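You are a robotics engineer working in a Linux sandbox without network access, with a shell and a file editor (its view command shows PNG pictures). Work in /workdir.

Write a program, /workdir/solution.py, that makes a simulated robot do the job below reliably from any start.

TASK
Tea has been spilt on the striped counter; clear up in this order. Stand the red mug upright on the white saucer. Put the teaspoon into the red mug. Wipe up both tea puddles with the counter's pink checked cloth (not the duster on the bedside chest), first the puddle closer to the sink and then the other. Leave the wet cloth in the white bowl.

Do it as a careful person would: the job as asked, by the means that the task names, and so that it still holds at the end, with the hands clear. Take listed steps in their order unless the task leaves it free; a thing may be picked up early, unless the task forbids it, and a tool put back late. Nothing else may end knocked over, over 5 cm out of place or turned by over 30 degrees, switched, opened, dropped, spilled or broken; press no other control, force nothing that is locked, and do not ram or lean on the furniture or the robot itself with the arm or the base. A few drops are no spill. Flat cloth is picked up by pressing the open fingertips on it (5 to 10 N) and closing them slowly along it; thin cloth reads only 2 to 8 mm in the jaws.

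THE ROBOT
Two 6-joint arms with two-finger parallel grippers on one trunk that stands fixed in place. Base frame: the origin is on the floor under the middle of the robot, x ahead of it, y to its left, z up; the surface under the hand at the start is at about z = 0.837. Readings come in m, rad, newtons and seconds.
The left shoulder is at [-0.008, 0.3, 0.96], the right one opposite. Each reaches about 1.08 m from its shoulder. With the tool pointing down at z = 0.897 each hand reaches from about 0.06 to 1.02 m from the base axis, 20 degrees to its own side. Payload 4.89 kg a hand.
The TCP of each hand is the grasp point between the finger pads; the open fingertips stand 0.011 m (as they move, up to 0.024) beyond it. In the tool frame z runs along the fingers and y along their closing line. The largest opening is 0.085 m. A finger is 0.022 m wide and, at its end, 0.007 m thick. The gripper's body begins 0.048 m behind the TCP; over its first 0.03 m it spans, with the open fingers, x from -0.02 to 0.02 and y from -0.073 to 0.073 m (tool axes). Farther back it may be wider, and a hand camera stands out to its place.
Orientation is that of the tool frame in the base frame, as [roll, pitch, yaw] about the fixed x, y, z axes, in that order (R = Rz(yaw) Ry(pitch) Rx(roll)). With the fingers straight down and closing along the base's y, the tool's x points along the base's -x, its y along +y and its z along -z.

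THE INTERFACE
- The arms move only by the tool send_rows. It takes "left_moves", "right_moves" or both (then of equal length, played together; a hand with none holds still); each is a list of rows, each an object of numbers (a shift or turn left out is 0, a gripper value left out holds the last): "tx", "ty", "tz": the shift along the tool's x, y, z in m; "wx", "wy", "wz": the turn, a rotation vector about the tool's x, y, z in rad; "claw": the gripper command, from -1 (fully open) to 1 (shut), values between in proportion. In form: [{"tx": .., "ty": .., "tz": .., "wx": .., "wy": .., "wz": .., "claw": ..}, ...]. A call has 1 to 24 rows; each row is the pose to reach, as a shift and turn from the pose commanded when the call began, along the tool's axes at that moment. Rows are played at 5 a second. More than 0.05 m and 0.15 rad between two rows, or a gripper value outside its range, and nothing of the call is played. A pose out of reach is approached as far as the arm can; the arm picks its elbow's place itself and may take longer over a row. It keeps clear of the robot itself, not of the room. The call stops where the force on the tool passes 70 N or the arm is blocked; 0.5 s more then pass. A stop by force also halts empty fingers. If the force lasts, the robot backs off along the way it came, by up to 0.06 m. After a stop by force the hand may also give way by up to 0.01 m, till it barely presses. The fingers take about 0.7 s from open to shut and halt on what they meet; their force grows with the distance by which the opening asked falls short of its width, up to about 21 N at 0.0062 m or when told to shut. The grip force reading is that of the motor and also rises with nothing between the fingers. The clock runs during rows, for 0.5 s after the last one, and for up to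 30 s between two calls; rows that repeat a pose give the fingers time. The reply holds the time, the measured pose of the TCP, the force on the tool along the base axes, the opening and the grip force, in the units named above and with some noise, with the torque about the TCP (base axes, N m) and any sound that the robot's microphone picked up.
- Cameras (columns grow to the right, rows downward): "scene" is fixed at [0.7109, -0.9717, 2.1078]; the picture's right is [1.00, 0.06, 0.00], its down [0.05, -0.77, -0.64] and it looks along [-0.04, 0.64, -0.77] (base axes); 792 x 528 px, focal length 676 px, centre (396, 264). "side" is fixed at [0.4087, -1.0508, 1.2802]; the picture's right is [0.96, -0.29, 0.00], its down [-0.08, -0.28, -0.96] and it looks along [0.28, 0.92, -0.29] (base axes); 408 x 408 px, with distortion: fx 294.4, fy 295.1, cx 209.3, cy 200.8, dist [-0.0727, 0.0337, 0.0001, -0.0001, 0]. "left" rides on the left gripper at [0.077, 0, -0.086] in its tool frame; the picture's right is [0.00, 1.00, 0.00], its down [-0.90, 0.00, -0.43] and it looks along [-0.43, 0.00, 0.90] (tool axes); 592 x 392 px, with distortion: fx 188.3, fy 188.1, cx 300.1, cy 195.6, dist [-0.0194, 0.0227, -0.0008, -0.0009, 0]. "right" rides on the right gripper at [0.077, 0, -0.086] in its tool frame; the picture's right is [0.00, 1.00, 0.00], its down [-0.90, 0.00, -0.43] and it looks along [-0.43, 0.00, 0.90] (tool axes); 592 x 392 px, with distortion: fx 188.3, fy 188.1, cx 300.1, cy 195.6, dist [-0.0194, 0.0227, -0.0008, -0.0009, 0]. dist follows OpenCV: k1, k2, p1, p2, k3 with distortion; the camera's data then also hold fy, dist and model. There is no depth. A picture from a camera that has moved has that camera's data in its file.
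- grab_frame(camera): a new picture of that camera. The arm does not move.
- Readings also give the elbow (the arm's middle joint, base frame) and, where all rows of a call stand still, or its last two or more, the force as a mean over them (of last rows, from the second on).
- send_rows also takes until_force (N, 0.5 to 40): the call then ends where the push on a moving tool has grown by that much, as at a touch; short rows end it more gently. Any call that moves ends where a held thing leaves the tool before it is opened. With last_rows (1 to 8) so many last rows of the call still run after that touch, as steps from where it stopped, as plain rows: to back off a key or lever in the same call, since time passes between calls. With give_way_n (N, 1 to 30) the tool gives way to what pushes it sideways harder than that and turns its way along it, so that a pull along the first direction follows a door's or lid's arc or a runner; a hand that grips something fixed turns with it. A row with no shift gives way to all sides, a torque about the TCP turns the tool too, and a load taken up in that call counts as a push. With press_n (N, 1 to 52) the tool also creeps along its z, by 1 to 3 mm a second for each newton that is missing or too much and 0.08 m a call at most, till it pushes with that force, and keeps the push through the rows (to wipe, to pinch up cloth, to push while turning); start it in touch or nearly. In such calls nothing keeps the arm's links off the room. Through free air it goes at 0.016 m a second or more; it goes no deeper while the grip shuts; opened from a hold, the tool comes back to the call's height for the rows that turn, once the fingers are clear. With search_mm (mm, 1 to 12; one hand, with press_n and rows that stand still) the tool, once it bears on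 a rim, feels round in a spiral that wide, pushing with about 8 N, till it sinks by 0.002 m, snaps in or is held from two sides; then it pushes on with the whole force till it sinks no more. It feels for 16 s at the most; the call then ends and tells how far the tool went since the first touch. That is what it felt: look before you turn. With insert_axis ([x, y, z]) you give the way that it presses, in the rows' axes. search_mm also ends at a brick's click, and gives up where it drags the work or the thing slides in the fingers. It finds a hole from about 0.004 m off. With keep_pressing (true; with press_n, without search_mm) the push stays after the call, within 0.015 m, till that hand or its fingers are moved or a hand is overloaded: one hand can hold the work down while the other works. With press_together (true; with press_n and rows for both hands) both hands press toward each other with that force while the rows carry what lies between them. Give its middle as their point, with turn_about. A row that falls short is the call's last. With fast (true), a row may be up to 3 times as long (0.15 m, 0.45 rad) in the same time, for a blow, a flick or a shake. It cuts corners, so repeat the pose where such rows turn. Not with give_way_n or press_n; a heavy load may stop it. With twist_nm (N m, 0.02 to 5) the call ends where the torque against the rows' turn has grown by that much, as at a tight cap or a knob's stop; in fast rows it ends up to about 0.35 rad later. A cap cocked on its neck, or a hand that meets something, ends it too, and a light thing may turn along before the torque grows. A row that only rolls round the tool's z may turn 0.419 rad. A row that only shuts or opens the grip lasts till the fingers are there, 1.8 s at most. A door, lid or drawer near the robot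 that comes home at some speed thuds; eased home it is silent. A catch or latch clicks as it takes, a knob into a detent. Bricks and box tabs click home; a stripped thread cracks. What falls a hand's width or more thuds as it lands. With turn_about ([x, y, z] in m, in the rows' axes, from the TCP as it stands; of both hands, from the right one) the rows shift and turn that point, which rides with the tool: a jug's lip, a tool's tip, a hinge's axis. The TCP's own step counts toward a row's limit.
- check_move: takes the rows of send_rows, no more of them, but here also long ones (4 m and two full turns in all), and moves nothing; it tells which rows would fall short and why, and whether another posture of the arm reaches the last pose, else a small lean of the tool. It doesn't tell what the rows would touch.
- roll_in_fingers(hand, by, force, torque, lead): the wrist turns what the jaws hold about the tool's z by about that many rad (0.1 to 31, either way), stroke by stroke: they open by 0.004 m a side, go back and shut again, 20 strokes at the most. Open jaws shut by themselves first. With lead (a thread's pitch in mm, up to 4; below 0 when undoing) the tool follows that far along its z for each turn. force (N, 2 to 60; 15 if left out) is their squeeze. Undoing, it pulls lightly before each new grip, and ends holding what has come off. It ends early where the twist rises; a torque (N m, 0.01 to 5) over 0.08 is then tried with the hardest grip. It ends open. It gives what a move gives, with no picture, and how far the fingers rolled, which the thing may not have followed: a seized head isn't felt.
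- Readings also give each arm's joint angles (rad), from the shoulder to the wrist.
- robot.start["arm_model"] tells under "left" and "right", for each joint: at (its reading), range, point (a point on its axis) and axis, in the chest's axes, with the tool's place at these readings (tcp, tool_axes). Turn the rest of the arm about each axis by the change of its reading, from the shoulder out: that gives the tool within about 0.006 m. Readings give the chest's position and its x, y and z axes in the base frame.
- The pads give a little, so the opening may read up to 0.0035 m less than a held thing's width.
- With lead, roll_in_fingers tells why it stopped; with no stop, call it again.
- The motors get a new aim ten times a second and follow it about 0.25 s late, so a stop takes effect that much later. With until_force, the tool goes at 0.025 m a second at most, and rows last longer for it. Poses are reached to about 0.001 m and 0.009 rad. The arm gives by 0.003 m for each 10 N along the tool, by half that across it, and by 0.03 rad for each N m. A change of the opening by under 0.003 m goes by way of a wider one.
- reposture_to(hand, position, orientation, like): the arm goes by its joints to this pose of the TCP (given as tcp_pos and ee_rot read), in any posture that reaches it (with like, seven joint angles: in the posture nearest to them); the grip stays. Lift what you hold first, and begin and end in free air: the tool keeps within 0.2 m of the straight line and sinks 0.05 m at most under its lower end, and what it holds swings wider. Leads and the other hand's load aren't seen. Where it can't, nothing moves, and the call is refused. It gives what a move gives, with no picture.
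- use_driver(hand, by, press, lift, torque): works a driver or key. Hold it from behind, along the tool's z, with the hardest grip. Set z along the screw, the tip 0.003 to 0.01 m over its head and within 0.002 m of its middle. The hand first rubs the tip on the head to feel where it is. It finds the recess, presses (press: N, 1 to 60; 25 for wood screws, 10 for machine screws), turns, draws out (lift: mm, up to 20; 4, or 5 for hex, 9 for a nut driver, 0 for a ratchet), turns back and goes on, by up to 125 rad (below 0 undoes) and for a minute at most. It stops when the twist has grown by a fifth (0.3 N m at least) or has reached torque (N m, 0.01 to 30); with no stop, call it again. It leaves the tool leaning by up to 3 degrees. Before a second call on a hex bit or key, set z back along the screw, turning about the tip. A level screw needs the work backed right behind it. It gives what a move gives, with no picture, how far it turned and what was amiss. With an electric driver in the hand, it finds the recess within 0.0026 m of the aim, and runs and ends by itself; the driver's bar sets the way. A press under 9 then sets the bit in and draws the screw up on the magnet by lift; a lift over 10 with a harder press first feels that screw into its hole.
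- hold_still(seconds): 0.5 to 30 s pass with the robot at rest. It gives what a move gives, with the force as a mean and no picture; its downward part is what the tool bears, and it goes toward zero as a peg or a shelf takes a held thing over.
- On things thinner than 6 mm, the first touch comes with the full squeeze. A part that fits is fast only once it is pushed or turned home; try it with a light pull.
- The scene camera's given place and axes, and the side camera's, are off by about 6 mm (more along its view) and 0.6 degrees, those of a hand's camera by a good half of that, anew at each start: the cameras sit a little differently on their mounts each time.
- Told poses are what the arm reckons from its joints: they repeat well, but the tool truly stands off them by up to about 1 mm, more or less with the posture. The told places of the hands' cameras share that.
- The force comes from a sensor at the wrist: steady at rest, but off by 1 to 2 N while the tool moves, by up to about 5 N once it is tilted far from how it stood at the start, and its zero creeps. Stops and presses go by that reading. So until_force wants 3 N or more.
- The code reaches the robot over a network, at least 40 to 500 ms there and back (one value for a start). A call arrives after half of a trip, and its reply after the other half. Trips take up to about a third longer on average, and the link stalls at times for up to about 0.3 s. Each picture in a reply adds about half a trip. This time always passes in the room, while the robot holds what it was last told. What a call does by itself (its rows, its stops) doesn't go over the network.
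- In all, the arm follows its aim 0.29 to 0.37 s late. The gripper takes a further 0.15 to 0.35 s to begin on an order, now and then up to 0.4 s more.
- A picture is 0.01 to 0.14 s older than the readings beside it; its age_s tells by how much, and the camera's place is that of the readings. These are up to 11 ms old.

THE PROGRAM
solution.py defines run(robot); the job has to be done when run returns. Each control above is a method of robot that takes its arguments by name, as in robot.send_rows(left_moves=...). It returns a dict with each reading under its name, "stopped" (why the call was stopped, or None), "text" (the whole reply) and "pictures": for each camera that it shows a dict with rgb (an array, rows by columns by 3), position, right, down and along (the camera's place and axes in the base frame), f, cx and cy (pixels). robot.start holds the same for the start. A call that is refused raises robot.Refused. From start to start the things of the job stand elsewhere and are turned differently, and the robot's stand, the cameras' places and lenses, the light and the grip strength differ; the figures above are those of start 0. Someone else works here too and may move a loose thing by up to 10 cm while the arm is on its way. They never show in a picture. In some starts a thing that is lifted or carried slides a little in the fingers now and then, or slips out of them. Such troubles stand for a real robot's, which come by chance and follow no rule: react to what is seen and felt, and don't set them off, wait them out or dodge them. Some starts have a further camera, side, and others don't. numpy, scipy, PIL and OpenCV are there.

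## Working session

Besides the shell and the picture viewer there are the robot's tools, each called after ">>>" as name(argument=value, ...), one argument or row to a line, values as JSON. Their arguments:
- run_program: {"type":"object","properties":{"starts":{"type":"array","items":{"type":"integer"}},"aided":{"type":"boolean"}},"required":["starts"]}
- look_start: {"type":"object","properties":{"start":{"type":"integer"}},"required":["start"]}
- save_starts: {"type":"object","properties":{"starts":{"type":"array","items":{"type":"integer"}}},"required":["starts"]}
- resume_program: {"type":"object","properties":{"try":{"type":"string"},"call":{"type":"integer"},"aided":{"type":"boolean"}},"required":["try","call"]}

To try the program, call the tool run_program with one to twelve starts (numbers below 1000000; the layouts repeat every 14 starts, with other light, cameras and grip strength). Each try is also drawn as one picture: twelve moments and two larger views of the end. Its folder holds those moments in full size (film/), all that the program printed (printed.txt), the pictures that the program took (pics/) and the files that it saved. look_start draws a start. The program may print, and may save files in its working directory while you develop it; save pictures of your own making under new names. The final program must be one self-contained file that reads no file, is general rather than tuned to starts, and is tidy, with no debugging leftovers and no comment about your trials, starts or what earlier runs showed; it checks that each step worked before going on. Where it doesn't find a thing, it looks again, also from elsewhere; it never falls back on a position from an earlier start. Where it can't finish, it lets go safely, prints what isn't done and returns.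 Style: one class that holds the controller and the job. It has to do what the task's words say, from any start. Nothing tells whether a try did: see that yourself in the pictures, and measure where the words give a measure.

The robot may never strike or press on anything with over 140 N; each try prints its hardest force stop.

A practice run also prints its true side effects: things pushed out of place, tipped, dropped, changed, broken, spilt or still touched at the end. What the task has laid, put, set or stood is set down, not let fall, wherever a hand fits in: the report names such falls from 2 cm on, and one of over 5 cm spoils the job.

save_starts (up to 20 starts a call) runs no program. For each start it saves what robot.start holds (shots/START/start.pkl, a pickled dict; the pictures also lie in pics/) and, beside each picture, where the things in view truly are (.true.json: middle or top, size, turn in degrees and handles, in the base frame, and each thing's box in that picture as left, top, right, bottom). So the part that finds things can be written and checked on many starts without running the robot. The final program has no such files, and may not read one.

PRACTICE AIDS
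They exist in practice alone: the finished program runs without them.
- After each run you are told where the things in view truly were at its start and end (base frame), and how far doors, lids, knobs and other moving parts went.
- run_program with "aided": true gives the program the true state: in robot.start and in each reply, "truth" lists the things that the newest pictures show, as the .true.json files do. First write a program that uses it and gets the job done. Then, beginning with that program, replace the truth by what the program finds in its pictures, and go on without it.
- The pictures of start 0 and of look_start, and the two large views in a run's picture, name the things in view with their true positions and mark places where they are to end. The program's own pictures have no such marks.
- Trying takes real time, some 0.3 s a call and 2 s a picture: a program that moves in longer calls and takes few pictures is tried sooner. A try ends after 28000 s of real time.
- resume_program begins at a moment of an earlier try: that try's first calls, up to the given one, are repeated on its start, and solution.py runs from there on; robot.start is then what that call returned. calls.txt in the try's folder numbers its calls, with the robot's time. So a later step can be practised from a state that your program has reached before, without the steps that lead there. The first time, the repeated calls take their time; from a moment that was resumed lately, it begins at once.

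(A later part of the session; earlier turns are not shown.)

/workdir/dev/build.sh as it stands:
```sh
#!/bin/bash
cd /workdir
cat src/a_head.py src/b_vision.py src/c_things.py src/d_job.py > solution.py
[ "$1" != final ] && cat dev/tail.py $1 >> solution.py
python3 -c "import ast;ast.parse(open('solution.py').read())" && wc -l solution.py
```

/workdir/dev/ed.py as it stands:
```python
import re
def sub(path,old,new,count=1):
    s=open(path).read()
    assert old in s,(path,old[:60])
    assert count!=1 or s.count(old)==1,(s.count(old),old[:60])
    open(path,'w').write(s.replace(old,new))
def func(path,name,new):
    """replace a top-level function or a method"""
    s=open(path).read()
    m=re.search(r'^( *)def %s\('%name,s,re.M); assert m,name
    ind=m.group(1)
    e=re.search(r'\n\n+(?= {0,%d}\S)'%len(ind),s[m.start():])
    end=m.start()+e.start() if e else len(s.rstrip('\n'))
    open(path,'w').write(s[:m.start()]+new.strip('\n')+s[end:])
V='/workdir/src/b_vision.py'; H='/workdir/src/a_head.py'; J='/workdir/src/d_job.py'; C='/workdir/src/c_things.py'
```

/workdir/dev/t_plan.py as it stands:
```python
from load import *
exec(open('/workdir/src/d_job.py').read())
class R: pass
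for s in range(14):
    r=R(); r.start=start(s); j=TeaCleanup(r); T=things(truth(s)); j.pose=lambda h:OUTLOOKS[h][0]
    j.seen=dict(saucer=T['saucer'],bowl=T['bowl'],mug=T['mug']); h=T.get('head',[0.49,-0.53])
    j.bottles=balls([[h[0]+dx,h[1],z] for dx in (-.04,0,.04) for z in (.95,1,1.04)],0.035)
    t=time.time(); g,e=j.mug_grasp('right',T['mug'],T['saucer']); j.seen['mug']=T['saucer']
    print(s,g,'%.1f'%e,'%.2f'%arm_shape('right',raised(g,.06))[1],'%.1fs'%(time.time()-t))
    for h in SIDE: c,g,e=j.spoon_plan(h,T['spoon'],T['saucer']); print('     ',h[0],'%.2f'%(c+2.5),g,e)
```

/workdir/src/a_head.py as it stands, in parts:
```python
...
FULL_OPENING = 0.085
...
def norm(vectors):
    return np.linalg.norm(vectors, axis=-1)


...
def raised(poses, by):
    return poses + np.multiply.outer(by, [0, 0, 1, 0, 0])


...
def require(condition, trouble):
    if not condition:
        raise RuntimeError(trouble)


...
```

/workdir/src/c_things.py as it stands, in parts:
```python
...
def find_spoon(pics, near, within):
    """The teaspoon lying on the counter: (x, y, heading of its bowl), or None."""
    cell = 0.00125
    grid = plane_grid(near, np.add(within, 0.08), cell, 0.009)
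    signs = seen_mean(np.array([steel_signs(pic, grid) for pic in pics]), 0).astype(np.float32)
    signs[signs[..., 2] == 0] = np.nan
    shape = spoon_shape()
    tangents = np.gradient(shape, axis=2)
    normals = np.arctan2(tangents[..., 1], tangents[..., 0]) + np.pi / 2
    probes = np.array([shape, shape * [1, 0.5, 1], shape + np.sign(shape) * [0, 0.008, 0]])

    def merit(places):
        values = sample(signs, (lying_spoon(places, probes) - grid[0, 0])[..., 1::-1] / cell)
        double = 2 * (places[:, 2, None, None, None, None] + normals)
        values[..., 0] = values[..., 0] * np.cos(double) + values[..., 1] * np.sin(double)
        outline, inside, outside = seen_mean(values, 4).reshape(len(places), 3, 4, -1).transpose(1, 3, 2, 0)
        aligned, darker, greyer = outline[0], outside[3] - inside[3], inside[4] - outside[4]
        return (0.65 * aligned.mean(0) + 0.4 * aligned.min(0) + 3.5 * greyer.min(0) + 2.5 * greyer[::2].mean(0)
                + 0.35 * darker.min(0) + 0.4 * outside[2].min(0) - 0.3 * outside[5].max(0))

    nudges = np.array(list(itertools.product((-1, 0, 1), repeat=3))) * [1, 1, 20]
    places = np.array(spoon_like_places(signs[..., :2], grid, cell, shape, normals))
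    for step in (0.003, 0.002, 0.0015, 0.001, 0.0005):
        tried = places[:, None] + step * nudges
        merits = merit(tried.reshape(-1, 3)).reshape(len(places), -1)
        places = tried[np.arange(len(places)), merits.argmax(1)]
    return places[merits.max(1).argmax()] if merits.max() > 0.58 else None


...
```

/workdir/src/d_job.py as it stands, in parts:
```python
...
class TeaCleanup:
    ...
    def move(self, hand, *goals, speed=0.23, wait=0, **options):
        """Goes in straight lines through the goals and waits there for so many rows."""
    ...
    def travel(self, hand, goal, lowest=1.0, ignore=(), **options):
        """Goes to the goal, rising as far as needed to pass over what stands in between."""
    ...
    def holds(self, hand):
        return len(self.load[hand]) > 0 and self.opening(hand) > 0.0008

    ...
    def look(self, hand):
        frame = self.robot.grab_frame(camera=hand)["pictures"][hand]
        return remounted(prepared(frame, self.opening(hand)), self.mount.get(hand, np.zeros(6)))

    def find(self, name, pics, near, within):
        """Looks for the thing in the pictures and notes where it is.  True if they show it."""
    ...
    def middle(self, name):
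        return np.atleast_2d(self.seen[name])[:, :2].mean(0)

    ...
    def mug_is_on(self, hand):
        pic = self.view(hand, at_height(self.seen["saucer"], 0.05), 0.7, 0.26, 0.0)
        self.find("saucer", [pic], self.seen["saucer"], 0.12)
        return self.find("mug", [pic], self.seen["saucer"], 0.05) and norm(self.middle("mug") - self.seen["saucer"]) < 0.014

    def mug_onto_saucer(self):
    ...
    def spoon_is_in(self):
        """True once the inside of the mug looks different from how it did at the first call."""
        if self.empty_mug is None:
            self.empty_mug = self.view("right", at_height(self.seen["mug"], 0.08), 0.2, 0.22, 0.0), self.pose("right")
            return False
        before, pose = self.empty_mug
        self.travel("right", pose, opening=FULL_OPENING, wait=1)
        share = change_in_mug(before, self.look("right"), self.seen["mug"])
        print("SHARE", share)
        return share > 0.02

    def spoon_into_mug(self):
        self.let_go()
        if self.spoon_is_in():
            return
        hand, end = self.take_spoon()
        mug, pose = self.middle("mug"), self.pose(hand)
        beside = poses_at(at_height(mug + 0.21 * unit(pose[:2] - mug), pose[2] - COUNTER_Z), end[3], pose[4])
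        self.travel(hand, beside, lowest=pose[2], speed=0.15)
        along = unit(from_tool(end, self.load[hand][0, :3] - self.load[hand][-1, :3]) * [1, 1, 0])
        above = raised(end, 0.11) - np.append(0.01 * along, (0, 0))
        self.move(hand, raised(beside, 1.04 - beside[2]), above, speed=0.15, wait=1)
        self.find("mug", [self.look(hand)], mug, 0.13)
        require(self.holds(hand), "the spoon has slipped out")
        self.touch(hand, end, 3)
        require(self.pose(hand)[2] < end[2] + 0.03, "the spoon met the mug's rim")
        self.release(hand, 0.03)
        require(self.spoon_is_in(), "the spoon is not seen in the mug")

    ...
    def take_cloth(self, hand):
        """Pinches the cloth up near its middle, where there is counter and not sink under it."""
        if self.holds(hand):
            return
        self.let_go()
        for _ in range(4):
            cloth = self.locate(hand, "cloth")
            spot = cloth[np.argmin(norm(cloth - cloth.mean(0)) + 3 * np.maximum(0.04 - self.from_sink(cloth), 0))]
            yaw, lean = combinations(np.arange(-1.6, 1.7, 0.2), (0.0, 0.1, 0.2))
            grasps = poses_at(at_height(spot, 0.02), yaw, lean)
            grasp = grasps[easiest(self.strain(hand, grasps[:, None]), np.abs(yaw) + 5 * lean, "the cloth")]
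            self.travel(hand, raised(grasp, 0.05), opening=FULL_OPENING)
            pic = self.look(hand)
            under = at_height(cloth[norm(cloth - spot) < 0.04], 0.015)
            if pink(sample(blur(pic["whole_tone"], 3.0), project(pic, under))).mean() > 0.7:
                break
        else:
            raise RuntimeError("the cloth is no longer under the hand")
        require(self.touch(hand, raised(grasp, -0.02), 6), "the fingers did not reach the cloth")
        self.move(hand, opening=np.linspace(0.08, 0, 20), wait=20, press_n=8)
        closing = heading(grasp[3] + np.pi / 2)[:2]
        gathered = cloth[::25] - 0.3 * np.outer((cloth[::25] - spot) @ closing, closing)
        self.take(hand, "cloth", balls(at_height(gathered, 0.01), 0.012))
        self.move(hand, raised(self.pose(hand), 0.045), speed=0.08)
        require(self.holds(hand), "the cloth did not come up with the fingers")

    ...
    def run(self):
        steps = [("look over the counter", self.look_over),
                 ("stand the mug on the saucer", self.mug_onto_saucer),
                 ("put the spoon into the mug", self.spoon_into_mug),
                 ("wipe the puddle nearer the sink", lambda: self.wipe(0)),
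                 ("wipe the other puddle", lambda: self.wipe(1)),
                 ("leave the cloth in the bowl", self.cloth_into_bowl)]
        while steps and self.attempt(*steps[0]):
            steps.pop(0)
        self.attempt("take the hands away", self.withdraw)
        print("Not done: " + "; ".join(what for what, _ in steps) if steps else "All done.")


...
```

```bash
cd /workdir/dev && grep -h -A3 " spoon_into_mug \[" ../runs/009*/log.txt | grep "find mug"; sed -i 's/c,g,e=j.spoon_plan/c,o,g,e=j.spoon_plan/' t_plan.py && python3 t_plan.py | sed -E 's/ +/ /g'
```

```text
   find mug [ 0.3879 -0.2039  2.5133  0.009 ] ERR [0.9 1. ] 178 deg
   find mug [ 0.4739 -0.2969  0.1396  0.009 ] ERR [ 0.7 -0.4] 0 deg
   find mug [ 0.3859 -0.2989 -0.2793  0.009 ] ERR [0.3 1.5] -1 deg
   find mug None 
   find mug [ 0.4904 -0.23   -1.8151  0.009 ] ERR [0.4 0.5] -1 deg
   find mug [ 0.4552 -0.2056  1.1868  0.009 ] ERR [1.1 0.5] -3 deg
   find mug None 
   find mug None 
   find mug [ 0.5744 -0.2968 -2.7227  0.009 ] ERR [-1.6 -1. ] -3 deg
   find mug [ 0.4678 -0.2987 -0.1396  0.009 ] ERR [ 1.6 -0.6] 1 deg
0 [ 0.947 -0.452 0.926 -0.4 0.2 ] -0.4 0.20 0.7s
 l 0.09 [ 0.433 -0.014 0.863 0.89 -0.6 ] [ 0.518 -0.337 0.964 0. 0.65 ]
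 r 0.01 [ 0.433 -0.014 0.863 0.89 -0.6 ] [ 0.516 -0.333 0.964 1. 0.65 ]
1 [ 0.872 -0.328 0.926 -0. 0. ] -0.0 0.00 0.3s
 l 0.01 [ 0.474 0.119 0.863 0.314 -0.6 ] [ 0.39 -0.2 0.964 0.4 0.65 ]
 r 0.09 [ 0.474 0.119 0.863 0.314 -0.6 ] [ 0.39 -0.205 0.964 -0.6 0.65 ]
2 [ 0.791 -0.02 0.926 0.8 0. ] 0.8 0.13 0.5s
 l 0.00 [ 0.498 0.209 0.863 -2.007 -0.6 ] [ 0.44 -0.174 0.964 -2. 0.65 ]
 r 0.78 [ 0.499 0.212 0.863 -2.007 -0.5 ] [ 0.441 -0.173 0.962 -2. 0.75 ]
3 [ 1.04 -0.211 0.927 -0. 0.7 ] -0.0 0.27 0.3s
 l 0.61 [ 0.41 0.145 0.863 -0.157 0.6 ] [ 0.448 -0.128 0.964 0. -0.65 ]
 r 0.06 [ 0.41 0.145 0.863 2.985 -0.6 ] [ 0.45 -0.125 0.964 2.4 0.65 ]
4 [ 0.968 -0.323 0.926 -0.2 0.3 ] -0.2 0.18 0.3s
 l 0.01 [ 0.374 0.028 0.863 -0.541 -0.6 ] [ 0.456 -0.207 0.964 -0.6 0.65 ]
 r 0.01 [ 0.374 0.028 0.863 -0.541 -0.6 ] [ 0.456 -0.207 0.964 -0.6 0.65 ]
5 [ 0.847 -0.248 0.926 -0. 0. ] -0.0 0.00 0.5s
 l 0.11 [ 0.509 -0.072 0.863 -1.745 -0.5 ] [ 0.483 -0.309 0.962 -1.8 0.75 ]
 r 0.43 [ 0.511 -0.065 0.863 -1.745 -0.2 ] [ 0.484 -0.308 0.954 -1.8 1.05 ]
6 [ 0.827 -0.124 0.926 -0. 0. ] -0.0 0.00 0.3s
 l 0.07 [ 0.522 -0.133 0.863 -1.85 -0.6 ] [ 0.471 -0.373 0.964 -1.8 0.65 ]
 r 0.44 [ 0.525 -0.123 0.863 -1.85 -0.2 ] [ 0.471 -0.37 0.954 -2. 1.05 ]
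7 [ 0.946 -0.367 0.926 0.2 0.2 ] 0.2 0.13 0.3s
 l 0.04 [ 0.478 0.073 0.863 0.419 -0.6 ] [ 0.582 -0.296 0.964 0. 0.65 ]
 r 0.00 [ 0.478 0.073 0.863 0.419 -0.6 ] [ 0.581 -0.294 0.964 0.4 0.65 ]
8 [ 0.936 -0.08 0.926 0.2 0.4 ] -0.0 0.19 0.5s
 l 0.07 [ 0.411 0.088 0.863 0.995 -0.6 ] [ 0.463 -0.295 0.964 0.4 0.65 ]
 r 0.04 [ 0.411 0.088 0.863 0.995 -0.6 ] [ 0.461 -0.293 0.964 1.2 0.65 ]
9 [ 0.838 -0.32 0.926 -0. 0. ] -0.0 0.00 0.3s
 l 0.97 [ 0.412 -0.012 0.863 -2.583 -0.2 ] [ 0.42 -0.167 0.954 -2.6 1.05 ]
 r 1.47 [ 0.412 -0.012 0.863 0.559 0.2 ] [ 0.42 -0.167 0.954 0.6 -1.05 ]
10 [ 0.969 -0.425 0.926 -0. 0.3 ] -0.2 0.03 0.3s
 l 0.68 [ 0.365 0.038 0.863 -0.89 0.6 ] [ 0.471 -0.296 0.964 0.8 -0.65 ]
 r 0.03 [ 0.365 0.038 0.863 2.251 -0.6 ] [ 0.472 -0.289 0.964 2. 0.65 ]
11 [ 0.818 -0.352 0.926 -0. 0. ] -0.0 0.00 0.3s
 l 0.01 [ 0.511 0.092 0.863 -0.925 -0.6 ] [ 0.389 -0.307 0.964 -1. 0.65 ]
 r 0.03 [ 0.511 0.092 0.863 -0.925 -0.6 ] [ 0.388 -0.307 0.964 -1.2 0.65 ]
12 [ 0.749 -0.288 0.926 -0. 0. ] -0.0 0.00 0.6s
 l 0.00 [ 0.507 0.053 0.863 -1.972 -0.6 ] [ 0.455 -0.237 0.964 -2. 0.65 ]
 r 0.49 [ 0.511 0.062 0.863 -1.972 -0.2 ] [ 0.457 -0.235 0.954 -1.6 1.05 ]
13 [ 0.694 -0.228 0.926 -0. 0. ] -0.0 0.00 0.3s
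 l 0.07 [ 0.424 -0.022 0.863 -3.142 -0.6 ] [ 0.486 -0.238 0.964 -2.4 0.65 ]
 r 0.09 [ 0.424 -0.022 0.863 3.142 -0.6 ] [ 0.486 -0.231 0.964 2.2 0.65 ]
```

```bash
cd /workdir/dev && cat > e3.py <<'EOF'
from ed import *
sub(J,'''        self.find("mug", [self.look(hand)], mug, 0.13)
        require(self.holds(hand), "the spoon has slipped out")
''','''        if self.find("mug", [self.look(hand)], mug, 0.13) and norm(self.middle("mug") - mug) > 0.005:
            shift = np.append(self.middle("mug") - mug, (0, 0, 0))
            self.move(hand, above + shift, speed=0.1)
            end += shift
        require(self.holds(hand), "the spoon has slipped out")
''')
sub(J,"self.travel(hand, raised(grasp, 0.05), opening=FULL_OPENING)","self.travel(hand, raised(grasp, 0.07), opening=FULL_OPENING)")
sub(J,'''self.cloth_into_bowl)]''','''self.cloth_into_bowl),
                 ("see the mug still on the saucer", lambda: self.mug_is_on("right") or self.mug_onto_saucer())]''')
sub(C,"merits.max() > 0.58","merits.max() > 0.6")
sub(J,"share > 0.02","share > 0.012")
EOF
python3 e3.py && cd .. && dev/build.sh
```

```text
1106 solution.py
```

>>> run_program(
  starts=[4,7,8,9,13,14,15,16,17,19,20,24],
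  aided=true,
)

```text
start 4: the program ran to its end; ended at 230 s after 127 calls; force stops 0; side effects: none; picture: runs/011_start4/film.png
truly, at the start (base frame, m): mug middle [0.982, -0.269, 0.884], turned 77.0 degrees; saucer middle [0.452, -0.204, 0.847], turned -10.0 degrees; teaspoon middle [0.339, 0.049, 0.844], turned 149.0 degrees; checked cloth middle [0.612, 0.313, 0.847], its own corners [[0.541, 0.263, 0.848], [0.537, 0.345, 0.842], [0.537, 0.347, 0.855], [0.534, 0.28, 0.852]], 19% lying open; cereal bowl middle [0.346, 0.319, 0.871], turned -154.0 degrees; cleaner spray head middle [0.442, -0.593, 0.953], turned -20.0 degrees; cleaner spray trigger middle [0.42, -0.585, 1.014], turned to -0.0 degrees (shut 0.0, open 22.0); sink plug middle [0.455, -0.489, 0.851], turned -90.0 degrees; cleaner spray bottle middle [0.46, -0.599, 0.921], turned -20.0 degrees; sponge middle [0.34, -0.489, 0.853]; nozzle cap middle [0.465, -0.699, 1.031], turned -110.0 degrees
truly, at the end (base frame, m): mug middle [0.465, -0.191, 0.891], turned 69.0 degrees; saucer middle [0.452, -0.204, 0.847], turned -10.0 degrees; teaspoon middle [0.476, -0.22, 0.914], turned 148.0 degrees; checked cloth middle [0.347, 0.321, 0.875], its own corners [[0.313, 0.27, 0.875], [0.284, 0.326, 0.884], [0.283, 0.334, 0.891], [0.302, 0.27, 0.895]], 11% lying open; cereal bowl middle [0.346, 0.319, 0.871], turned -154.0 degrees; cleaner spray head middle [0.442, -0.593, 0.953], turned -20.0 degrees; nozzle cap middle [0.465, -0.699, 1.031], turned -110.0 degrees; cleaner spray trigger middle [0.42, -0.585, 1.014], turned to -0.0 degrees (shut 0.0, open 22.0); washing-up liquid middle [0.465, -0.699, 0.935], turned -110.0 degrees; cleaner spray bottle middle [0.46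, -0.599, 0.921], turned -20.0 degrees; mug middle [0.338, -0.592, 0.884], turned 70.0 degrees; tumbler middle [0.34, -0.706, 0.883], turned -90.0 degrees; sink plug middle [0.455, -0.489, 0.851], turned -90.0 degrees; sponge middle [0.34, -0.489, 0.853]
truly, parts that move: cleaner spray trigger turns from 0 (shut) to 22 (open) degrees: -0 at the start, -0 to -0 on the way, -0 at the end; tap nozzle turns from 0 (shut) to 28 (open) degrees: -0 at the start, -0 to -0 on the way, -0 at the end; tap hose turns from 0 (shut) to 22 (open) degrees: -0 at the start, -0 to -0 on the way, -0 at the end; top counter drawer slides from 0 (shut) to 380 (open) mm: 0 at the start, 0 to 0 on the way, 0 at the end; tap lever turns from 0 (shut) to 90 (open) degrees: 0 at the start, 0 to 0 on the way, 0 at the end
Trying to put the spoon into the mug: the spoon did not come up with the fingers
All done.

start 7: the program ran to its end; ended at 181 s after 92 calls; force stops 0; side effects: none; picture: runs/011_start7/film.png
truly, at the start (base frame, m): mug middle [0.939, -0.411, 0.884], turned -155.0 degrees; saucer middle [0.577, -0.296, 0.847], turned -142.0 degrees; teaspoon middle [0.441, 0.057, 0.844], turned -156.0 degrees; checked cloth middle [0.662, 0.363, 0.847], its own corners [[0.591, 0.313, 0.848], [0.587, 0.395, 0.842], [0.587, 0.397, 0.855], [0.584, 0.33, 0.852]], 19% lying open; cereal bowl middle [0.38, 0.259, 0.871], turned 98.0 degrees; cleaner spray trigger middle [0.47, -0.572, 1.014], turned to -0.0 degrees (shut 0.0, open 22.0); cleaner spray head middle [0.492, -0.58, 0.953], turned -20.0 degrees
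truly, at the end (base frame, m): mug middle [0.56, -0.303, 0.891], turned -152.0 degrees; saucer middle [0.577, -0.296, 0.847], turned -142.0 degrees; teaspoon middle [0.597, -0.29, 0.914], turned -160.0 degrees; checked cloth middle [0.382, 0.261, 0.875], its own corners [[0.328, 0.231, 0.876], [0.328, 0.289, 0.879], [0.33, 0.296, 0.886], [0.321, 0.232, 0.892]], 11% lying open; cereal bowl middle [0.38, 0.259, 0.871], turned 98.0 degrees; cleaner spray head middle [0.492, -0.58, 0.953], turned -20.0 degrees; nozzle cap middle [0.515, -0.686, 1.031], turned -110.0 degrees; cleaner spray trigger middle [0.47, -0.572, 1.014], turned to -0.0 degrees (shut 0.0, open 22.0); washing-up liquid middle [0.515, -0.686, 0.935], turned -110.0 degrees; cleaner spray bottle middle [0.51, -0.586, 0.921], turned -20.0 degrees; mug middle [0.388, -0.579, 0.884], turned 70.0 degrees; tumbler middle [0.39, -0.693, 0.883], turned -90.0 degrees; sponge middle [0.39, -0.476, 0.853]; sink plug middle [0.505, -0.476, 0.851], turned -90.0 degrees
truly, parts that move: cleaner spray trigger turns from 0 (shut) to 22 (open) degrees: -0 at the start, -0 to -0 on the way, -0 at the end; tap nozzle turns from 0 (shut) to 28 (open) degrees: -0 at the start, -0 to -0 on the way, -0 at the end; top counter drawer slides from 0 (shut) to 380 (open) mm: 0 at the start, 0 to 0 on the way, 0 at the end; middle counter drawer slides from 0 (shut) to 380 (open) mm: 0 at the start, 0 to 0 on the way, 0 at the end; tap lever turns from 0 (shut) to 90 (open) degrees: 0 at the start, 0 to 0 on the way, 0 at the end; tap hose turns from 0 (shut) to 22 (open) degrees: -0 at the start, -0 to -0 on the way, -0 at the end; right sink cupboard door turns from 0 (shut) to 100 (open) degrees: 0 at the start, 0 to 0 on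 the way, 0 at the end
All done.

start 8: the program ran to its end; ended at 197 s after 92 calls; force stops 0; side effects: none; picture: runs/011_start8/film.png
truly, at the start (base frame, m): mug middle [0.963, -0.126, 0.884], turned -30.0 degrees; saucer middle [0.459, -0.297, 0.847], turned -150.0 degrees; teaspoon middle [0.389, 0.054, 0.844], turned -123.0 degrees; checked cloth middle [0.662, 0.413, 0.847], its own corners [[0.591, 0.363, 0.848], [0.587, 0.445, 0.842], [0.587, 0.447, 0.855], [0.584, 0.38, 0.852]], 19% lying open; cereal bowl middle [0.476, 0.44, 0.871], turned 62.0 degrees
truly, at the end (base frame, m): mug middle [0.479, -0.3, 0.891], turned 2.0 degrees; saucer middle [0.459, -0.297, 0.847], turned -150.0 degrees; teaspoon middle [0.47, -0.282, 0.913], turned -114.0 degrees; checked cloth middle [0.478, 0.441, 0.875], its own corners [[0.43, 0.401, 0.878], [0.42, 0.463, 0.879], [0.421, 0.47, 0.886], [0.42, 0.407, 0.894]], 11% lying open; cereal bowl middle [0.476, 0.44, 0.871], turned 62.0 degrees; cleaner spray head middle [0.515, -0.578, 0.953], turned -20.0 degrees; nozzle cap middle [0.538, -0.685, 1.031], turned -110.0 degrees; cleaner spray trigger middle [0.493, -0.57, 1.014], turned to -0.0 degrees (shut 0.0, open 22.0); washing-up liquid middle [0.538, -0.685, 0.935], turned -110.0 degrees; cleaner spray bottle middle [0.533, -0.585, 0.921], turned -20.0 degrees; mug middle [0.41, -0.578, 0.884], turned 70.0 degrees; tumbler middle [0.413, -0.692, 0.883], turned -90.0 degrees; sponge middle [0.413, -0.475, 0.853]; sink plug middle [0.528, -0.475, 0.851], turned -90.0 degrees
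truly, parts that move: cleaner spray trigger turns from 0 (shut) to 22 (open) degrees: -0 at the start, -0 to -0 on the way, -0 at the end; tap nozzle turns from 0 (shut) to 28 (open) degrees: -0 at the start, -0 to -0 on the way, -0 at the end; top counter drawer slides from 0 (shut) to 380 (open) mm: 0 at the start, 0 to 0 on the way, 0 at the end; middle counter drawer slides from 0 (shut) to 380 (open) mm: 0 at the start, 0 to 0 on the way, 0 at the end; tap lever turns from 0 (shut) to 90 (open) degrees: 0 at the start, 0 to 0 on the way, 0 at the end; tap hose turns from 0 (shut) to 22 (open) degrees: -0 at the start, -0 to -0 on the way, -0 at the end
All done.

start 9: the program ran to its end; ended at 253 s after 110 calls; force stops 0; side effects: none; picture: runs/011_start9/film.png
truly, at the start (base frame, m): mug middle [0.824, -0.37, 0.884], turned -139.0 degrees; saucer middle [0.421, -0.166, 0.847], turned -137.0 degrees; teaspoon middle [0.437, 0.004, 0.844], turned 32.0 degrees; checked cloth middle [0.662, 0.313, 0.847], its own corners [[0.591, 0.263, 0.848], [0.587, 0.345, 0.842], [0.587, 0.347, 0.855], [0.584, 0.28, 0.852]], 19% lying open; cereal bowl middle [0.429, 0.409, 0.871], turned 2.0 degrees; cleaner spray trigger middle [0.47, -0.625, 1.014], turned to -0.0 degrees (shut 0.0, open 22.0); cleaner spray head middle [0.492, -0.633, 0.953], turned -20.0 degrees; sink plug middle [0.505, -0.53, 0.851], turned -90.0 degrees; sponge middle [0.39, -0.53, 0.853]; cleaner spray bottle middle [0.51, -0.64, 0.921], turned -20.0 degrees
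truly, at the end (base frame, m): mug middle [0.408, -0.176, 0.891], turned -138.0 degrees; saucer middle [0.421, -0.166, 0.847], turned -137.0 degrees; teaspoon middle [0.403, -0.176, 0.914], turned 33.0 degrees; checked cloth middle [0.432, 0.411, 0.874], its own corners [[0.379, 0.377, 0.876], [0.375, 0.436, 0.88], [0.376, 0.443, 0.886], [0.373, 0.379, 0.89]], 11% lying open; cereal bowl middle [0.429, 0.409, 0.871], turned 2.0 degrees; cleaner spray head middle [0.492, -0.633, 0.953], turned -20.0 degrees; cleaner spray trigger middle [0.47, -0.625, 1.014], turned to -0.0 degrees (shut 0.0, open 22.0); nozzle cap middle [0.515, -0.74, 1.031], turned -110.0 degrees; cleaner spray bottle middle [0.51, -0.64, 0.921], turned -20.0 degrees; washing-up liquid middle [0.515, -0.74, 0.935], turned -110.0 degrees; mug middle [0.388, -0.633, 0.884], turned 70.0 degrees; tumbler middle [0.39, -0.747, 0.883], turned -90.0 degrees; sponge middle [0.39, -0.53, 0.853]; sink plug middle [0.505, -0.53, 0.851], turned -90.0 degrees
truly, parts that move: cleaner spray trigger turns from 0 (shut) to 22 (open) degrees: -0 at the start, -0 to -0 on the way, -0 at the end; tap nozzle turns from 0 (shut) to 28 (open) degrees: -0 at the start, -0 to -0 on the way, -0 at the end; top counter drawer slides from 0 (shut) to 380 (open) mm: 0 at the start, 0 to 0 on the way, 0 at the end; tap lever turns from 0 (shut) to 90 (open) degrees: 0 at the start, 0 to 0 on the way, 0 at the end; middle counter drawer slides from 0 (shut) to 380 (open) mm: 0 at the start, 0 to 0 on the way, 0 at the end
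All done.

start 13: the program ran to its end; ended at 244 s after 133 calls; force stops 0; side effects: none; picture: runs/011_start13/film.png
truly, at the start (base frame, m): mug middle [0.689, -0.283, 0.884], turned -105.0 degrees; saucer middle [0.489, -0.235, 0.847], turned 155.0 degrees; teaspoon middle [0.464, -0.022, 0.844], turned 0.0 degrees; checked cloth middle [0.662, 0.413, 0.847], its own corners [[0.591, 0.363, 0.848], [0.587, 0.445, 0.842], [0.587, 0.447, 0.855], [0.584, 0.38, 0.852]], 19% lying open; cereal bowl middle [0.447, 0.384, 0.871], turned 65.0 degrees; cleaner spray trigger middle [0.494, -0.57, 1.014], turned to -0.0 degrees (shut 0.0, open 22.0); cleaner spray head middle [0.516, -0.578, 0.953], turned -20.0 degrees; sink plug middle [0.529, -0.475, 0.851], turned -90.0 degrees; sponge middle [0.414, -0.475, 0.853]
truly, at the end (base frame, m): mug middle [0.487, -0.249, 0.891], turned -101.0 degrees; saucer middle [0.489, -0.235, 0.847], turned 154.0 degrees; teaspoon middle [0.479, -0.215, 0.913], turned -55.0 degrees; checked cloth middle [0.448, 0.386, 0.875], its own corners [[0.399, 0.35, 0.875], [0.393, 0.412, 0.881], [0.394, 0.42, 0.888], [0.388, 0.355, 0.894]], 11% lying open; cereal bowl middle [0.447, 0.384, 0.871], turned 65.0 degrees; cleaner spray head middle [0.516, -0.578, 0.953], turned -20.0 degrees; nozzle cap middle [0.539, -0.685, 1.031], turned -110.0 degrees; cleaner spray trigger middle [0.494, -0.57, 1.014], turned to -0.0 degrees (shut 0.0, open 22.0); washing-up liquid middle [0.539, -0.685, 0.935], turned -110.0 degrees; cleaner spray bottle middle [0.534, -0.585, 0.921], turned -20.0 degrees; mug middle [0.412, -0.578, 0.884], turned 70.0 degrees; tumbler middle [0.414, -0.692, 0.883], turned -90.0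 degrees; sponge middle [0.414, -0.475, 0.853]; sink plug middle [0.529, -0.475, 0.851], turned -90.0 degrees
truly, parts that move: cleaner spray trigger turns from 0 (shut) to 22 (open) degrees: -0 at the start, -0 to -0 on the way, -0 at the end; tap nozzle turns from 0 (shut) to 28 (open) degrees: -0 at the start, -0 to -0 on the way, -0 at the end; top counter drawer slides from 0 (shut) to 380 (open) mm: 0 at the start, 0 to 0 on the way, 0 at the end; middle counter drawer slides from 0 (shut) to 380 (open) mm: 0 at the start, 0 to 0 on the way, 0 at the end; tap lever turns from 0 (shut) to 90 (open) degrees: 0 at the start, 0 to 0 on the way, 0 at the end; tap hose turns from 0 (shut) to 22 (open) degrees: -0 at the start, -0 to -0 on the way, -0 at the end; right sink cupboard door turns from 0 (shut) to 100 (open) degrees: 0 at the start, 0 to 0 on the way, 0 at the end
Trying to put the spoon into the mug: the spoon did not come up with the fingers
Trying to put the spoon into the mug: stopped in row 1 (right hand): the held thing left the tool; the commanded pose is now the measured one
All done.

start 14: the program ran to its end; ended at 176 s after 92 calls; force stops 0; side effects: none; picture: runs/011_start14/film.png
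truly, at the start (base frame, m): mug middle [0.958, -0.401, 0.884], turned 109.0 degrees; saucer middle [0.513, -0.337, 0.847], turned 176.0 degrees; teaspoon middle [0.408, -0.045, 0.844], turned -129.0 degrees; checked cloth middle [0.612, 0.313, 0.847], its own corners [[0.541, 0.263, 0.848], [0.537, 0.345, 0.842], [0.537, 0.347, 0.855], [0.534, 0.28, 0.852]], 19% lying open; cereal bowl middle [0.41, 0.36, 0.871], turned 35.0 degrees; cleaner spray head middle [0.442, -0.616, 0.953], turned -20.0 degrees; cleaner spray trigger middle [0.42, -0.608, 1.014], turned to -0.0 degrees (shut 0.0, open 22.0); tap nozzle middle [0.891, 0.418, 1.048], turned to -0.0 degrees (shut 0.0, open 28.0)
truly, at the end (base frame, m): mug middle [0.509, -0.323, 0.891], turned 108.0 degrees; saucer middle [0.513, -0.337, 0.847], turned 176.0 degrees; teaspoon middle [0.525, -0.321, 0.914], turned -125.0 degrees; checked cloth middle [0.413, 0.36, 0.874], its own corners [[0.351, 0.344, 0.878], [0.369, 0.404, 0.877], [0.373, 0.409, 0.882], [0.347, 0.352, 0.892]], 11% lying open; cereal bowl middle [0.41, 0.36, 0.871], turned 35.0 degrees; cleaner spray head middle [0.442, -0.616, 0.953], turned -20.0 degrees; cleaner spray trigger middle [0.42, -0.608, 1.014], turned to -0.0 degrees (shut 0.0, open 22.0); nozzle cap middle [0.465, -0.722, 1.031], turned -110.0 degrees; cleaner spray bottle middle [0.46, -0.622, 0.921], turned -20.0 degrees; washing-up liquid middle [0.465, -0.722, 0.935], turned -110.0 degrees; mug middle [0.338, -0.615, 0.884], turned 70.0 degrees; tumbler middle [0.34, -0.729, 0.883], turned -90.0 degrees; sink plug middle [0.455, -0.512, 0.851], turned -90.0 degrees; sponge middle [0.34, -0.512, 0.853]
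truly, parts that move: cleaner spray trigger turns from 0 (shut) to 22 (open) degrees: -0 at the start, -0 to -0 on the way, -0 at the end; tap nozzle turns from 0 (shut) to 28 (open) degrees: -0 at the start, -0 to -0 on the way, -0 at the end; tap hose turns from 0 (shut) to 22 (open) degrees: -0 at the start, -0 to -0 on the way, -0 at the end; top counter drawer slides from 0 (shut) to 380 (open) mm: 0 at the start, 0 to 0 on the way, 0 at the end; middle counter drawer slides from 0 (shut) to 380 (open) mm: 0 at the start, 0 to 0 on the way, 0 at the end; tap lever turns from 0 (shut) to 90 (open) degrees: 0 at the start, 0 to 0 on the way, 0 at the end
All done.

start 15: the program ran to its end; ended at 203 s after 92 calls; force stops 0; side effects: none; picture: runs/011_start15/film.png
truly, at the start (base frame, m): mug middle [0.888, -0.375, 0.884], turned -30.0 degrees; saucer middle [0.386, -0.202, 0.847], turned -175.0 degrees; teaspoon middle [0.436, 0.106, 0.844], turned -162.0 degrees; checked cloth middle [0.662, 0.363, 0.847], its own corners [[0.591, 0.313, 0.848], [0.587, 0.395, 0.842], [0.587, 0.397, 0.855], [0.584, 0.33, 0.852]], 19% lying open; cereal bowl middle [0.409, 0.402, 0.871], turned 105.0 degrees; cleaner spray head middle [0.492, -0.569, 0.953], turned -20.0 degrees; cleaner spray trigger middle [0.47, -0.561, 1.014], turned to -0.0 degrees (shut 0.0, open 22.0); sink plug middle [0.505, -0.465, 0.851], turned -90.0 degrees; sponge middle [0.39, -0.465, 0.853]
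truly, at the end (base frame, m): mug middle [0.403, -0.215, 0.891], turned -32.0 degrees; saucer middle [0.386, -0.202, 0.847], turned -175.0 degrees; teaspoon middle [0.407, -0.219, 0.915], turned 146.0 degrees; checked cloth middle [0.411, 0.402, 0.875], its own corners [[0.362, 0.363, 0.88], [0.354, 0.428, 0.882], [0.354, 0.435, 0.89], [0.352, 0.37, 0.894]], 11% lying open; cereal bowl middle [0.409, 0.402, 0.871], turned 105.0 degrees; cleaner spray head middle [0.492, -0.569, 0.953], turned -20.0 degrees; nozzle cap middle [0.515, -0.675, 1.031], turned -110.0 degrees; cleaner spray trigger middle [0.47, -0.561, 1.014], turned to -0.0 degrees (shut 0.0, open 22.0); washing-up liquid middle [0.515, -0.675, 0.935], turned -110.0 degrees; cleaner spray bottle middle [0.51, -0.575, 0.921], turned -20.0 degrees; mug middle [0.388, -0.567, 0.884], turned 70.0 degrees; tumbler middle [0.39, -0.682, 0.883], turned -90.0 degrees; sponge middle [0.39, -0.465, 0.853]; sink plug middle [0.505, -0.465, 0.851], turned -90.0 degrees
truly, parts that move: cleaner spray trigger turns from 0 (shut) to 22 (open) degrees: -0 at the start, -0 to -0 on the way, -0 at the end; tap nozzle turns from 0 (shut) to 28 (open) degrees: -0 at the start, -0 to -0 on the way, -0 at the end; top counter drawer slides from 0 (shut) to 380 (open) mm: 0 at the start, 0 to 0 on the way, 0 at the end; tap lever turns from 0 (shut) to 90 (open) degrees: 0 at the start, 0 to 0 on the way, 0 at the end; tap hose turns from 0 (shut) to 22 (open) degrees: -0 at the start, -0 to -0 on the way, -0 at the end
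All done.

start 16: the program ran to its end; ended at 199 s after 94 calls; force stops 0; side effects: none; picture: runs/011_start16/film.png
truly, at the start (base frame, m): mug middle [0.818, -0.064, 0.884], turned -91.0 degrees; saucer middle [0.442, -0.17, 0.847], turned -176.0 degrees; teaspoon middle [0.515, 0.246, 0.844], turned 65.0 degrees; checked cloth middle [0.662, 0.413, 0.847], its own corners [[0.591, 0.363, 0.848], [0.587, 0.445, 0.842], [0.587, 0.447, 0.855], [0.584, 0.38, 0.852]], 19% lying open; cereal bowl middle [0.481, 0.43, 0.871], turned -165.0 degrees; cleaner spray trigger middle [0.47, -0.518, 1.014], turned to -0.0 degrees (shut 0.0, open 22.0); cleaner spray head middle [0.492, -0.526, 0.953], turned -20.0 degrees; tap nozzle middle [0.941, 0.518, 1.048], turned to -0.0 degrees (shut 0.0, open 28.0)
truly, at the end (base frame, m): mug middle [0.441, -0.185, 0.891], turned -86.0 degrees; saucer middle [0.442, -0.17, 0.847], turned -176.0 degrees; teaspoon middle [0.432, -0.188, 0.914], turned 67.0 degrees; checked cloth middle [0.483, 0.434, 0.875], its own corners [[0.432, 0.395, 0.876], [0.428, 0.46, 0.882], [0.429, 0.466, 0.89], [0.423, 0.402, 0.892]], 11% lying open; cereal bowl middle [0.481, 0.43, 0.871], turned -165.0 degrees; nozzle cap middle [0.515, -0.632, 1.031], turned -110.0 degrees; cleaner spray head middle [0.492, -0.526, 0.953], turned -20.0 degrees; cleaner spray trigger middle [0.47, -0.518, 1.014], turned to -0.0 degrees (shut 0.0, open 22.0); washing-up liquid middle [0.515, -0.632, 0.935], turned -110.0 degrees; cleaner spray bottle middle [0.51, -0.532, 0.921], turned -20.0 degrees; tumbler middle [0.39, -0.639, 0.883], turned -90.0 degrees; mug middle [0.388, -0.524, 0.884], turned 70.0 degrees; sponge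 middle [0.39, -0.422, 0.853]
truly, parts that move: cleaner spray trigger turns from 0 (shut) to 22 (open) degrees: -0 at the start, -0 to -0 on the way, -0 at the end; tap nozzle turns from 0 (shut) to 28 (open) degrees: -0 at the start, -0 to -0 on the way, -0 at the end; top counter drawer slides from 0 (shut) to 380 (open) mm: 0 at the start, 0 to 0 on the way, 0 at the end
All done.

start 17: the program ran to its end; ended at 255 s after 130 calls; force stops 0; side effects: none; picture: runs/011_start17/film.png
truly, at the start (base frame, m): mug middle [1.028, -0.17, 0.884], turned 171.0 degrees; saucer middle [0.453, -0.128, 0.847], turned 138.0 degrees; teaspoon middle [0.45, 0.139, 0.844], turned -9.0 degrees; checked cloth middle [0.712, 0.413, 0.847], its own corners [[0.641, 0.363, 0.848], [0.637, 0.445, 0.842], [0.637, 0.447, 0.855], [0.634, 0.38, 0.852]], 19% lying open; cereal bowl middle [0.482, 0.453, 0.871], turned -131.0 degrees; cleaner spray trigger middle [0.52, -0.528, 1.014], turned to -0.0 degrees (shut 0.0, open 22.0); cleaner spray head middle [0.542, -0.536, 0.953], turned -20.0 degrees; nozzle cap middle [0.565, -0.643, 1.031], turned -110.0 degrees; mug middle [0.438, -0.536, 0.884], turned 70.0 degrees; washing-up liquid middle [0.565, -0.643, 0.935], turned -110.0 degrees; cleaner spray bottle middle [0.56, -0.543, 0.921], turned -20.0 degrees; tumbler middle [0.44, -0.65, 0.883], turned -90.0 degrees; sponge middle [0.44, -0.433, 0.853]; sink plug middle [0.555, -0.433, 0.851], turned -90.0 degrees
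truly, at the end (base frame, m): mug middle [0.433, -0.13, 0.891], turned 174.0 degrees; saucer middle [0.453, -0.128, 0.847], turned 138.0 degrees; teaspoon middle [0.436, -0.117, 0.914], turned -39.0 degrees; checked cloth middle [0.482, 0.456, 0.875], its own corners [[0.433, 0.419, 0.877], [0.427, 0.482, 0.883], [0.429, 0.489, 0.891], [0.424, 0.424, 0.893]], 11% lying open; cereal bowl middle [0.482, 0.453, 0.871], turned -131.0 degrees; nozzle cap middle [0.565, -0.643, 1.031], turned -110.0 degrees; cleaner spray head middle [0.542, -0.536, 0.953], turned -20.0 degrees; cleaner spray trigger middle [0.52, -0.528, 1.014], turned to -0.0 degrees (shut 0.0, open 22.0); washing-up liquid middle [0.565, -0.643, 0.935], turned -110.0 degrees; cleaner spray bottle middle [0.56, -0.543, 0.921], turned -20.0 degrees; mug middle [0.438, -0.536, 0.884], turned 70.0 degrees; tumbler middle [0.44, -0.65, 0.883], turned -90.0 degrees; sponge middle [0.44, -0.433, 0.853]
truly, parts that move: cleaner spray trigger turns from 0 (shut) to 22 (open) degrees: -0 at the start, -0 to -0 on the way, -0 at the end; top counter drawer slides from 0 (shut) to 380 (open) mm: 0 at the start, 0 to 0 on the way, 0 at the end; right sink cupboard door turns from 0 (shut) to 100 (open) degrees: 0 at the start, 0 to 0 on the way, 0 at the end; tap nozzle turns from 0 (shut) to 28 (open) degrees: -0 at the start, -0 to -0 on the way, -0 at the end; tap lever turns from 0 (shut) to 90 (open) degrees: 0 at the start, 0 to 0 on the way, 0 at the end; tap hose turns from 0 (shut) to 22 (open) degrees: -0 at the start, -0 to -0 on the way, -0 at the end; middle counter drawer slides from 0 (shut) to 380 (open) mm: 0 at the start, 0 to 0 on the way, 0 at the end
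Trying to put the spoon into the mug: the fingers have no firm hold on the spoon
All done.

start 19: the program ran to its end; ended at 216 s after 92 calls; force stops 0; side effects: none; picture: runs/011_start19/film.png
truly, at the start (base frame, m): mug middle [0.865, -0.213, 0.884], turned -11.0 degrees; saucer middle [0.484, -0.306, 0.847], turned 136.0 degrees; teaspoon middle [0.516, -0.035, 0.844], turned 80.0 degrees; checked cloth middle [0.662, 0.313, 0.847], its own corners [[0.591, 0.263, 0.848], [0.587, 0.345, 0.842], [0.587, 0.347, 0.855], [0.584, 0.28, 0.852]], 19% lying open; cereal bowl middle [0.449, 0.356, 0.871], turned 17.0 degrees; cleaner spray trigger middle [0.47, -0.625, 1.014], turned to -0.0 degrees (shut 0.0, open 22.0); cleaner spray head middle [0.492, -0.633, 0.953], turned -20.0 degrees; sink plug middle [0.505, -0.529, 0.851], turned -90.0 degrees; sponge middle [0.39, -0.529, 0.853]
truly, at the end (base frame, m): mug middle [0.502, -0.312, 0.891], turned -13.0 degrees; saucer middle [0.484, -0.306, 0.847], turned 136.0 degrees; teaspoon middle [0.479, -0.327, 0.913], turned 77.0 degrees; checked cloth middle [0.45, 0.356, 0.875], its own corners [[0.405, 0.316, 0.881], [0.394, 0.384, 0.882], [0.393, 0.388, 0.892], [0.393, 0.323, 0.894]], 11% lying open; cereal bowl middle [0.449, 0.356, 0.871], turned 17.0 degrees; cleaner spray head middle [0.492, -0.633, 0.953], turned -20.0 degrees; cleaner spray trigger middle [0.47, -0.625, 1.014], turned to -0.0 degrees (shut 0.0, open 22.0); nozzle cap middle [0.515, -0.739, 1.031], turned -110.0 degrees; cleaner spray bottle middle [0.51, -0.639, 0.921], turned -20.0 degrees; washing-up liquid middle [0.515, -0.739, 0.935], turned -110.0 degrees; mug middle [0.388, -0.632, 0.884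], turned 70.0 degrees; tumbler middle [0.39, -0.746, 0.883], turned -90.0 degrees; sponge middle [0.39, -0.529, 0.853]; sink plug middle [0.505, -0.529, 0.851], turned -90.0 degrees
truly, parts that move: cleaner spray trigger turns from 0 (shut) to 22 (open) degrees: -0 at the start, -0 to -0 on the way, -0 at the end; tap nozzle turns from 0 (shut) to 28 (open) degrees: -0 at the start, -0 to -0 on the way, -0 at the end; top counter drawer slides from 0 (shut) to 380 (open) mm: 0 at the start, 0 to 0 on the way, 0 at the end; middle counter drawer slides from 0 (shut) to 380 (open) mm: 0 at the start, 0 to 0 on the way, 0 at the end; tap lever turns from 0 (shut) to 90 (open) degrees: 0 at the start, 0 to 0 on the way, 0 at the end; tap hose turns from 0 (shut) to 22 (open) degrees: -0 at the start, -0 to -0 on the way, -0 at the end
All done.

start 20: the program did not end by itself; ended at 49 s after 26 calls; force stops 0; side effects: none; picture: runs/011_start20/film.png
truly, at the start (base frame, m): mug middle [0.838, -0.072, 0.884], turned 52.0 degrees; saucer middle [0.472, -0.368, 0.847], turned -164.0 degrees; teaspoon middle [0.533, -0.094, 0.844], turned 74.0 degrees; checked cloth middle [0.662, 0.313, 0.847], its own corners [[0.591, 0.263, 0.848], [0.587, 0.345, 0.842], [0.587, 0.347, 0.855], [0.584, 0.28, 0.852]], 19% lying open; cereal bowl middle [0.423, 0.374, 0.871], turned -43.0 degrees; cleaner spray trigger middle [0.47, -0.624, 1.014], turned to -0.0 degrees (shut 0.0, open 22.0); cleaner spray head middle [0.492, -0.632, 0.953], turned -20.0 degrees; sink plug middle [0.505, -0.528, 0.851], turned -90.0 degrees; sponge middle [0.39, -0.528, 0.853]
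truly, at the end (base frame, m): mug middle [0.838, -0.072, 0.884], turned 52.0 degrees; saucer middle [0.472, -0.368, 0.847], turned -164.0 degrees; teaspoon middle [0.533, -0.094, 0.844], turned 74.0 degrees; checked cloth middle [0.662, 0.313, 0.847], its own corners [[0.591, 0.263, 0.848], [0.587, 0.345, 0.842], [0.587, 0.347, 0.855], [0.584, 0.28, 0.852]], 19% lying open; cereal bowl middle [0.423, 0.374, 0.871], turned -43.0 degrees; top counter drawer middle [0.537, -0.214, 0.685], slid to 0.0 (shut 0.0, open 0.38)
truly, parts that move: cleaner spray trigger turns from 0 (shut) to 22 (open) degrees: -0 at the start, -0 to -0 on the way, -0 at the end; tap nozzle turns from 0 (shut) to 28 (open) degrees: -0 at the start, -0 to -0 on the way, -0 at the end; top counter drawer slides from 0 (shut) to 380 (open) mm: 0 at the start, 0 to 0 on the way, 0 at the end

start 24: the program ran to its end; ended at 188 s after 92 calls; force stops 0; side effects: none; picture: runs/011_start24/film.png
truly, at the start (base frame, m): mug middle [0.987, -0.377, 0.884], turned 34.0 degrees; saucer middle [0.474, -0.293, 0.847], turned -24.0 degrees; teaspoon middle [0.39, 0.007, 0.844], turned -51.0 degrees; checked cloth middle [0.662, 0.363, 0.847], its own corners [[0.591, 0.313, 0.848], [0.587, 0.395, 0.842], [0.587, 0.397, 0.855], [0.584, 0.33, 0.852]], 19% lying open; cereal bowl middle [0.434, 0.286, 0.871], turned 145.0 degrees; cleaner spray head middle [0.492, -0.606, 0.953], turned -20.0 degrees; cleaner spray trigger middle [0.47, -0.598, 1.014], turned to -0.0 degrees (shut 0.0, open 22.0); sink plug middle [0.505, -0.502, 0.851], turned -90.0 degrees; cleaner spray bottle middle [0.51, -0.612, 0.921], turned -20.0 degrees; nozzle cap middle [0.515,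 -0.712, 1.031], turned -110.0 degrees; sponge middle [0.39, -0.502, 0.853]; washing-up liquid middle [0.515, -0.712, 0.935], turned -110.0 degrees; mug middle [0.388, -0.605, 0.884], turned 70.0 degrees
truly, at the end (base frame, m): mug middle [0.488, -0.28, 0.891], turned 35.0 degrees; saucer middle [0.474, -0.293, 0.847], turned -24.0 degrees; teaspoon middle [0.465, -0.271, 0.913], turned -67.0 degrees; checked cloth middle [0.436, 0.288, 0.874], its own corners [[0.384, 0.253, 0.876], [0.381, 0.315, 0.88], [0.381, 0.322, 0.889], [0.375, 0.258, 0.892]], 11% lying open; cereal bowl middle [0.434, 0.286, 0.871], turned 145.0 degrees; cleaner spray head middle [0.492, -0.606, 0.953], turned -20.0 degrees; cleaner spray trigger middle [0.47, -0.598, 1.014], turned to -0.0 degrees (shut 0.0, open 22.0); nozzle cap middle [0.515, -0.712, 1.031], turned -110.0 degrees; cleaner spray bottle middle [0.51, -0.612, 0.921], turned -20.0 degrees; washing-up liquid middle [0.515, -0.712, 0.935], turned -110.0 degrees; mug middle [0.388, -0.605, 0.884], turned 70.0 degrees; tumbler middle [0.39, -0.719, 0.883], turned -90.0 degrees; sponge middle [0.39, -0.502, 0.853]; sink plug middle [0.505, -0.502, 0.851], turned -90.0 degrees
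truly, parts that move: cleaner spray trigger turns from 0 (shut) to 22 (open) degrees: -0 at the start, -0 to -0 on the way, -0 at the end; tap nozzle turns from 0 (shut) to 28 (open) degrees: -0 at the start, -0 to -0 on the way, -0 at the end; top counter drawer slides from 0 (shut) to 380 (open) mm: 0 at the start, 0 to 0 on the way, 0 at the end; middle counter drawer slides from 0 (shut) to 380 (open) mm: 0 at the start, 0 to 0 on the way, 0 at the end; tap lever turns from 0 (shut) to 90 (open) degrees: 0 at the start, 0 to 0 on the way, 0 at the end; tap hose turns from 0 (shut) to 22 (open) degrees: -0 at the start, -0 to -0 on the way, -0 at the end; right sink cupboard door turns from 0 (shut) to 100 (open) degrees: 0 at the start, 0 to 0 on the way, 0 at the end
All done.
```

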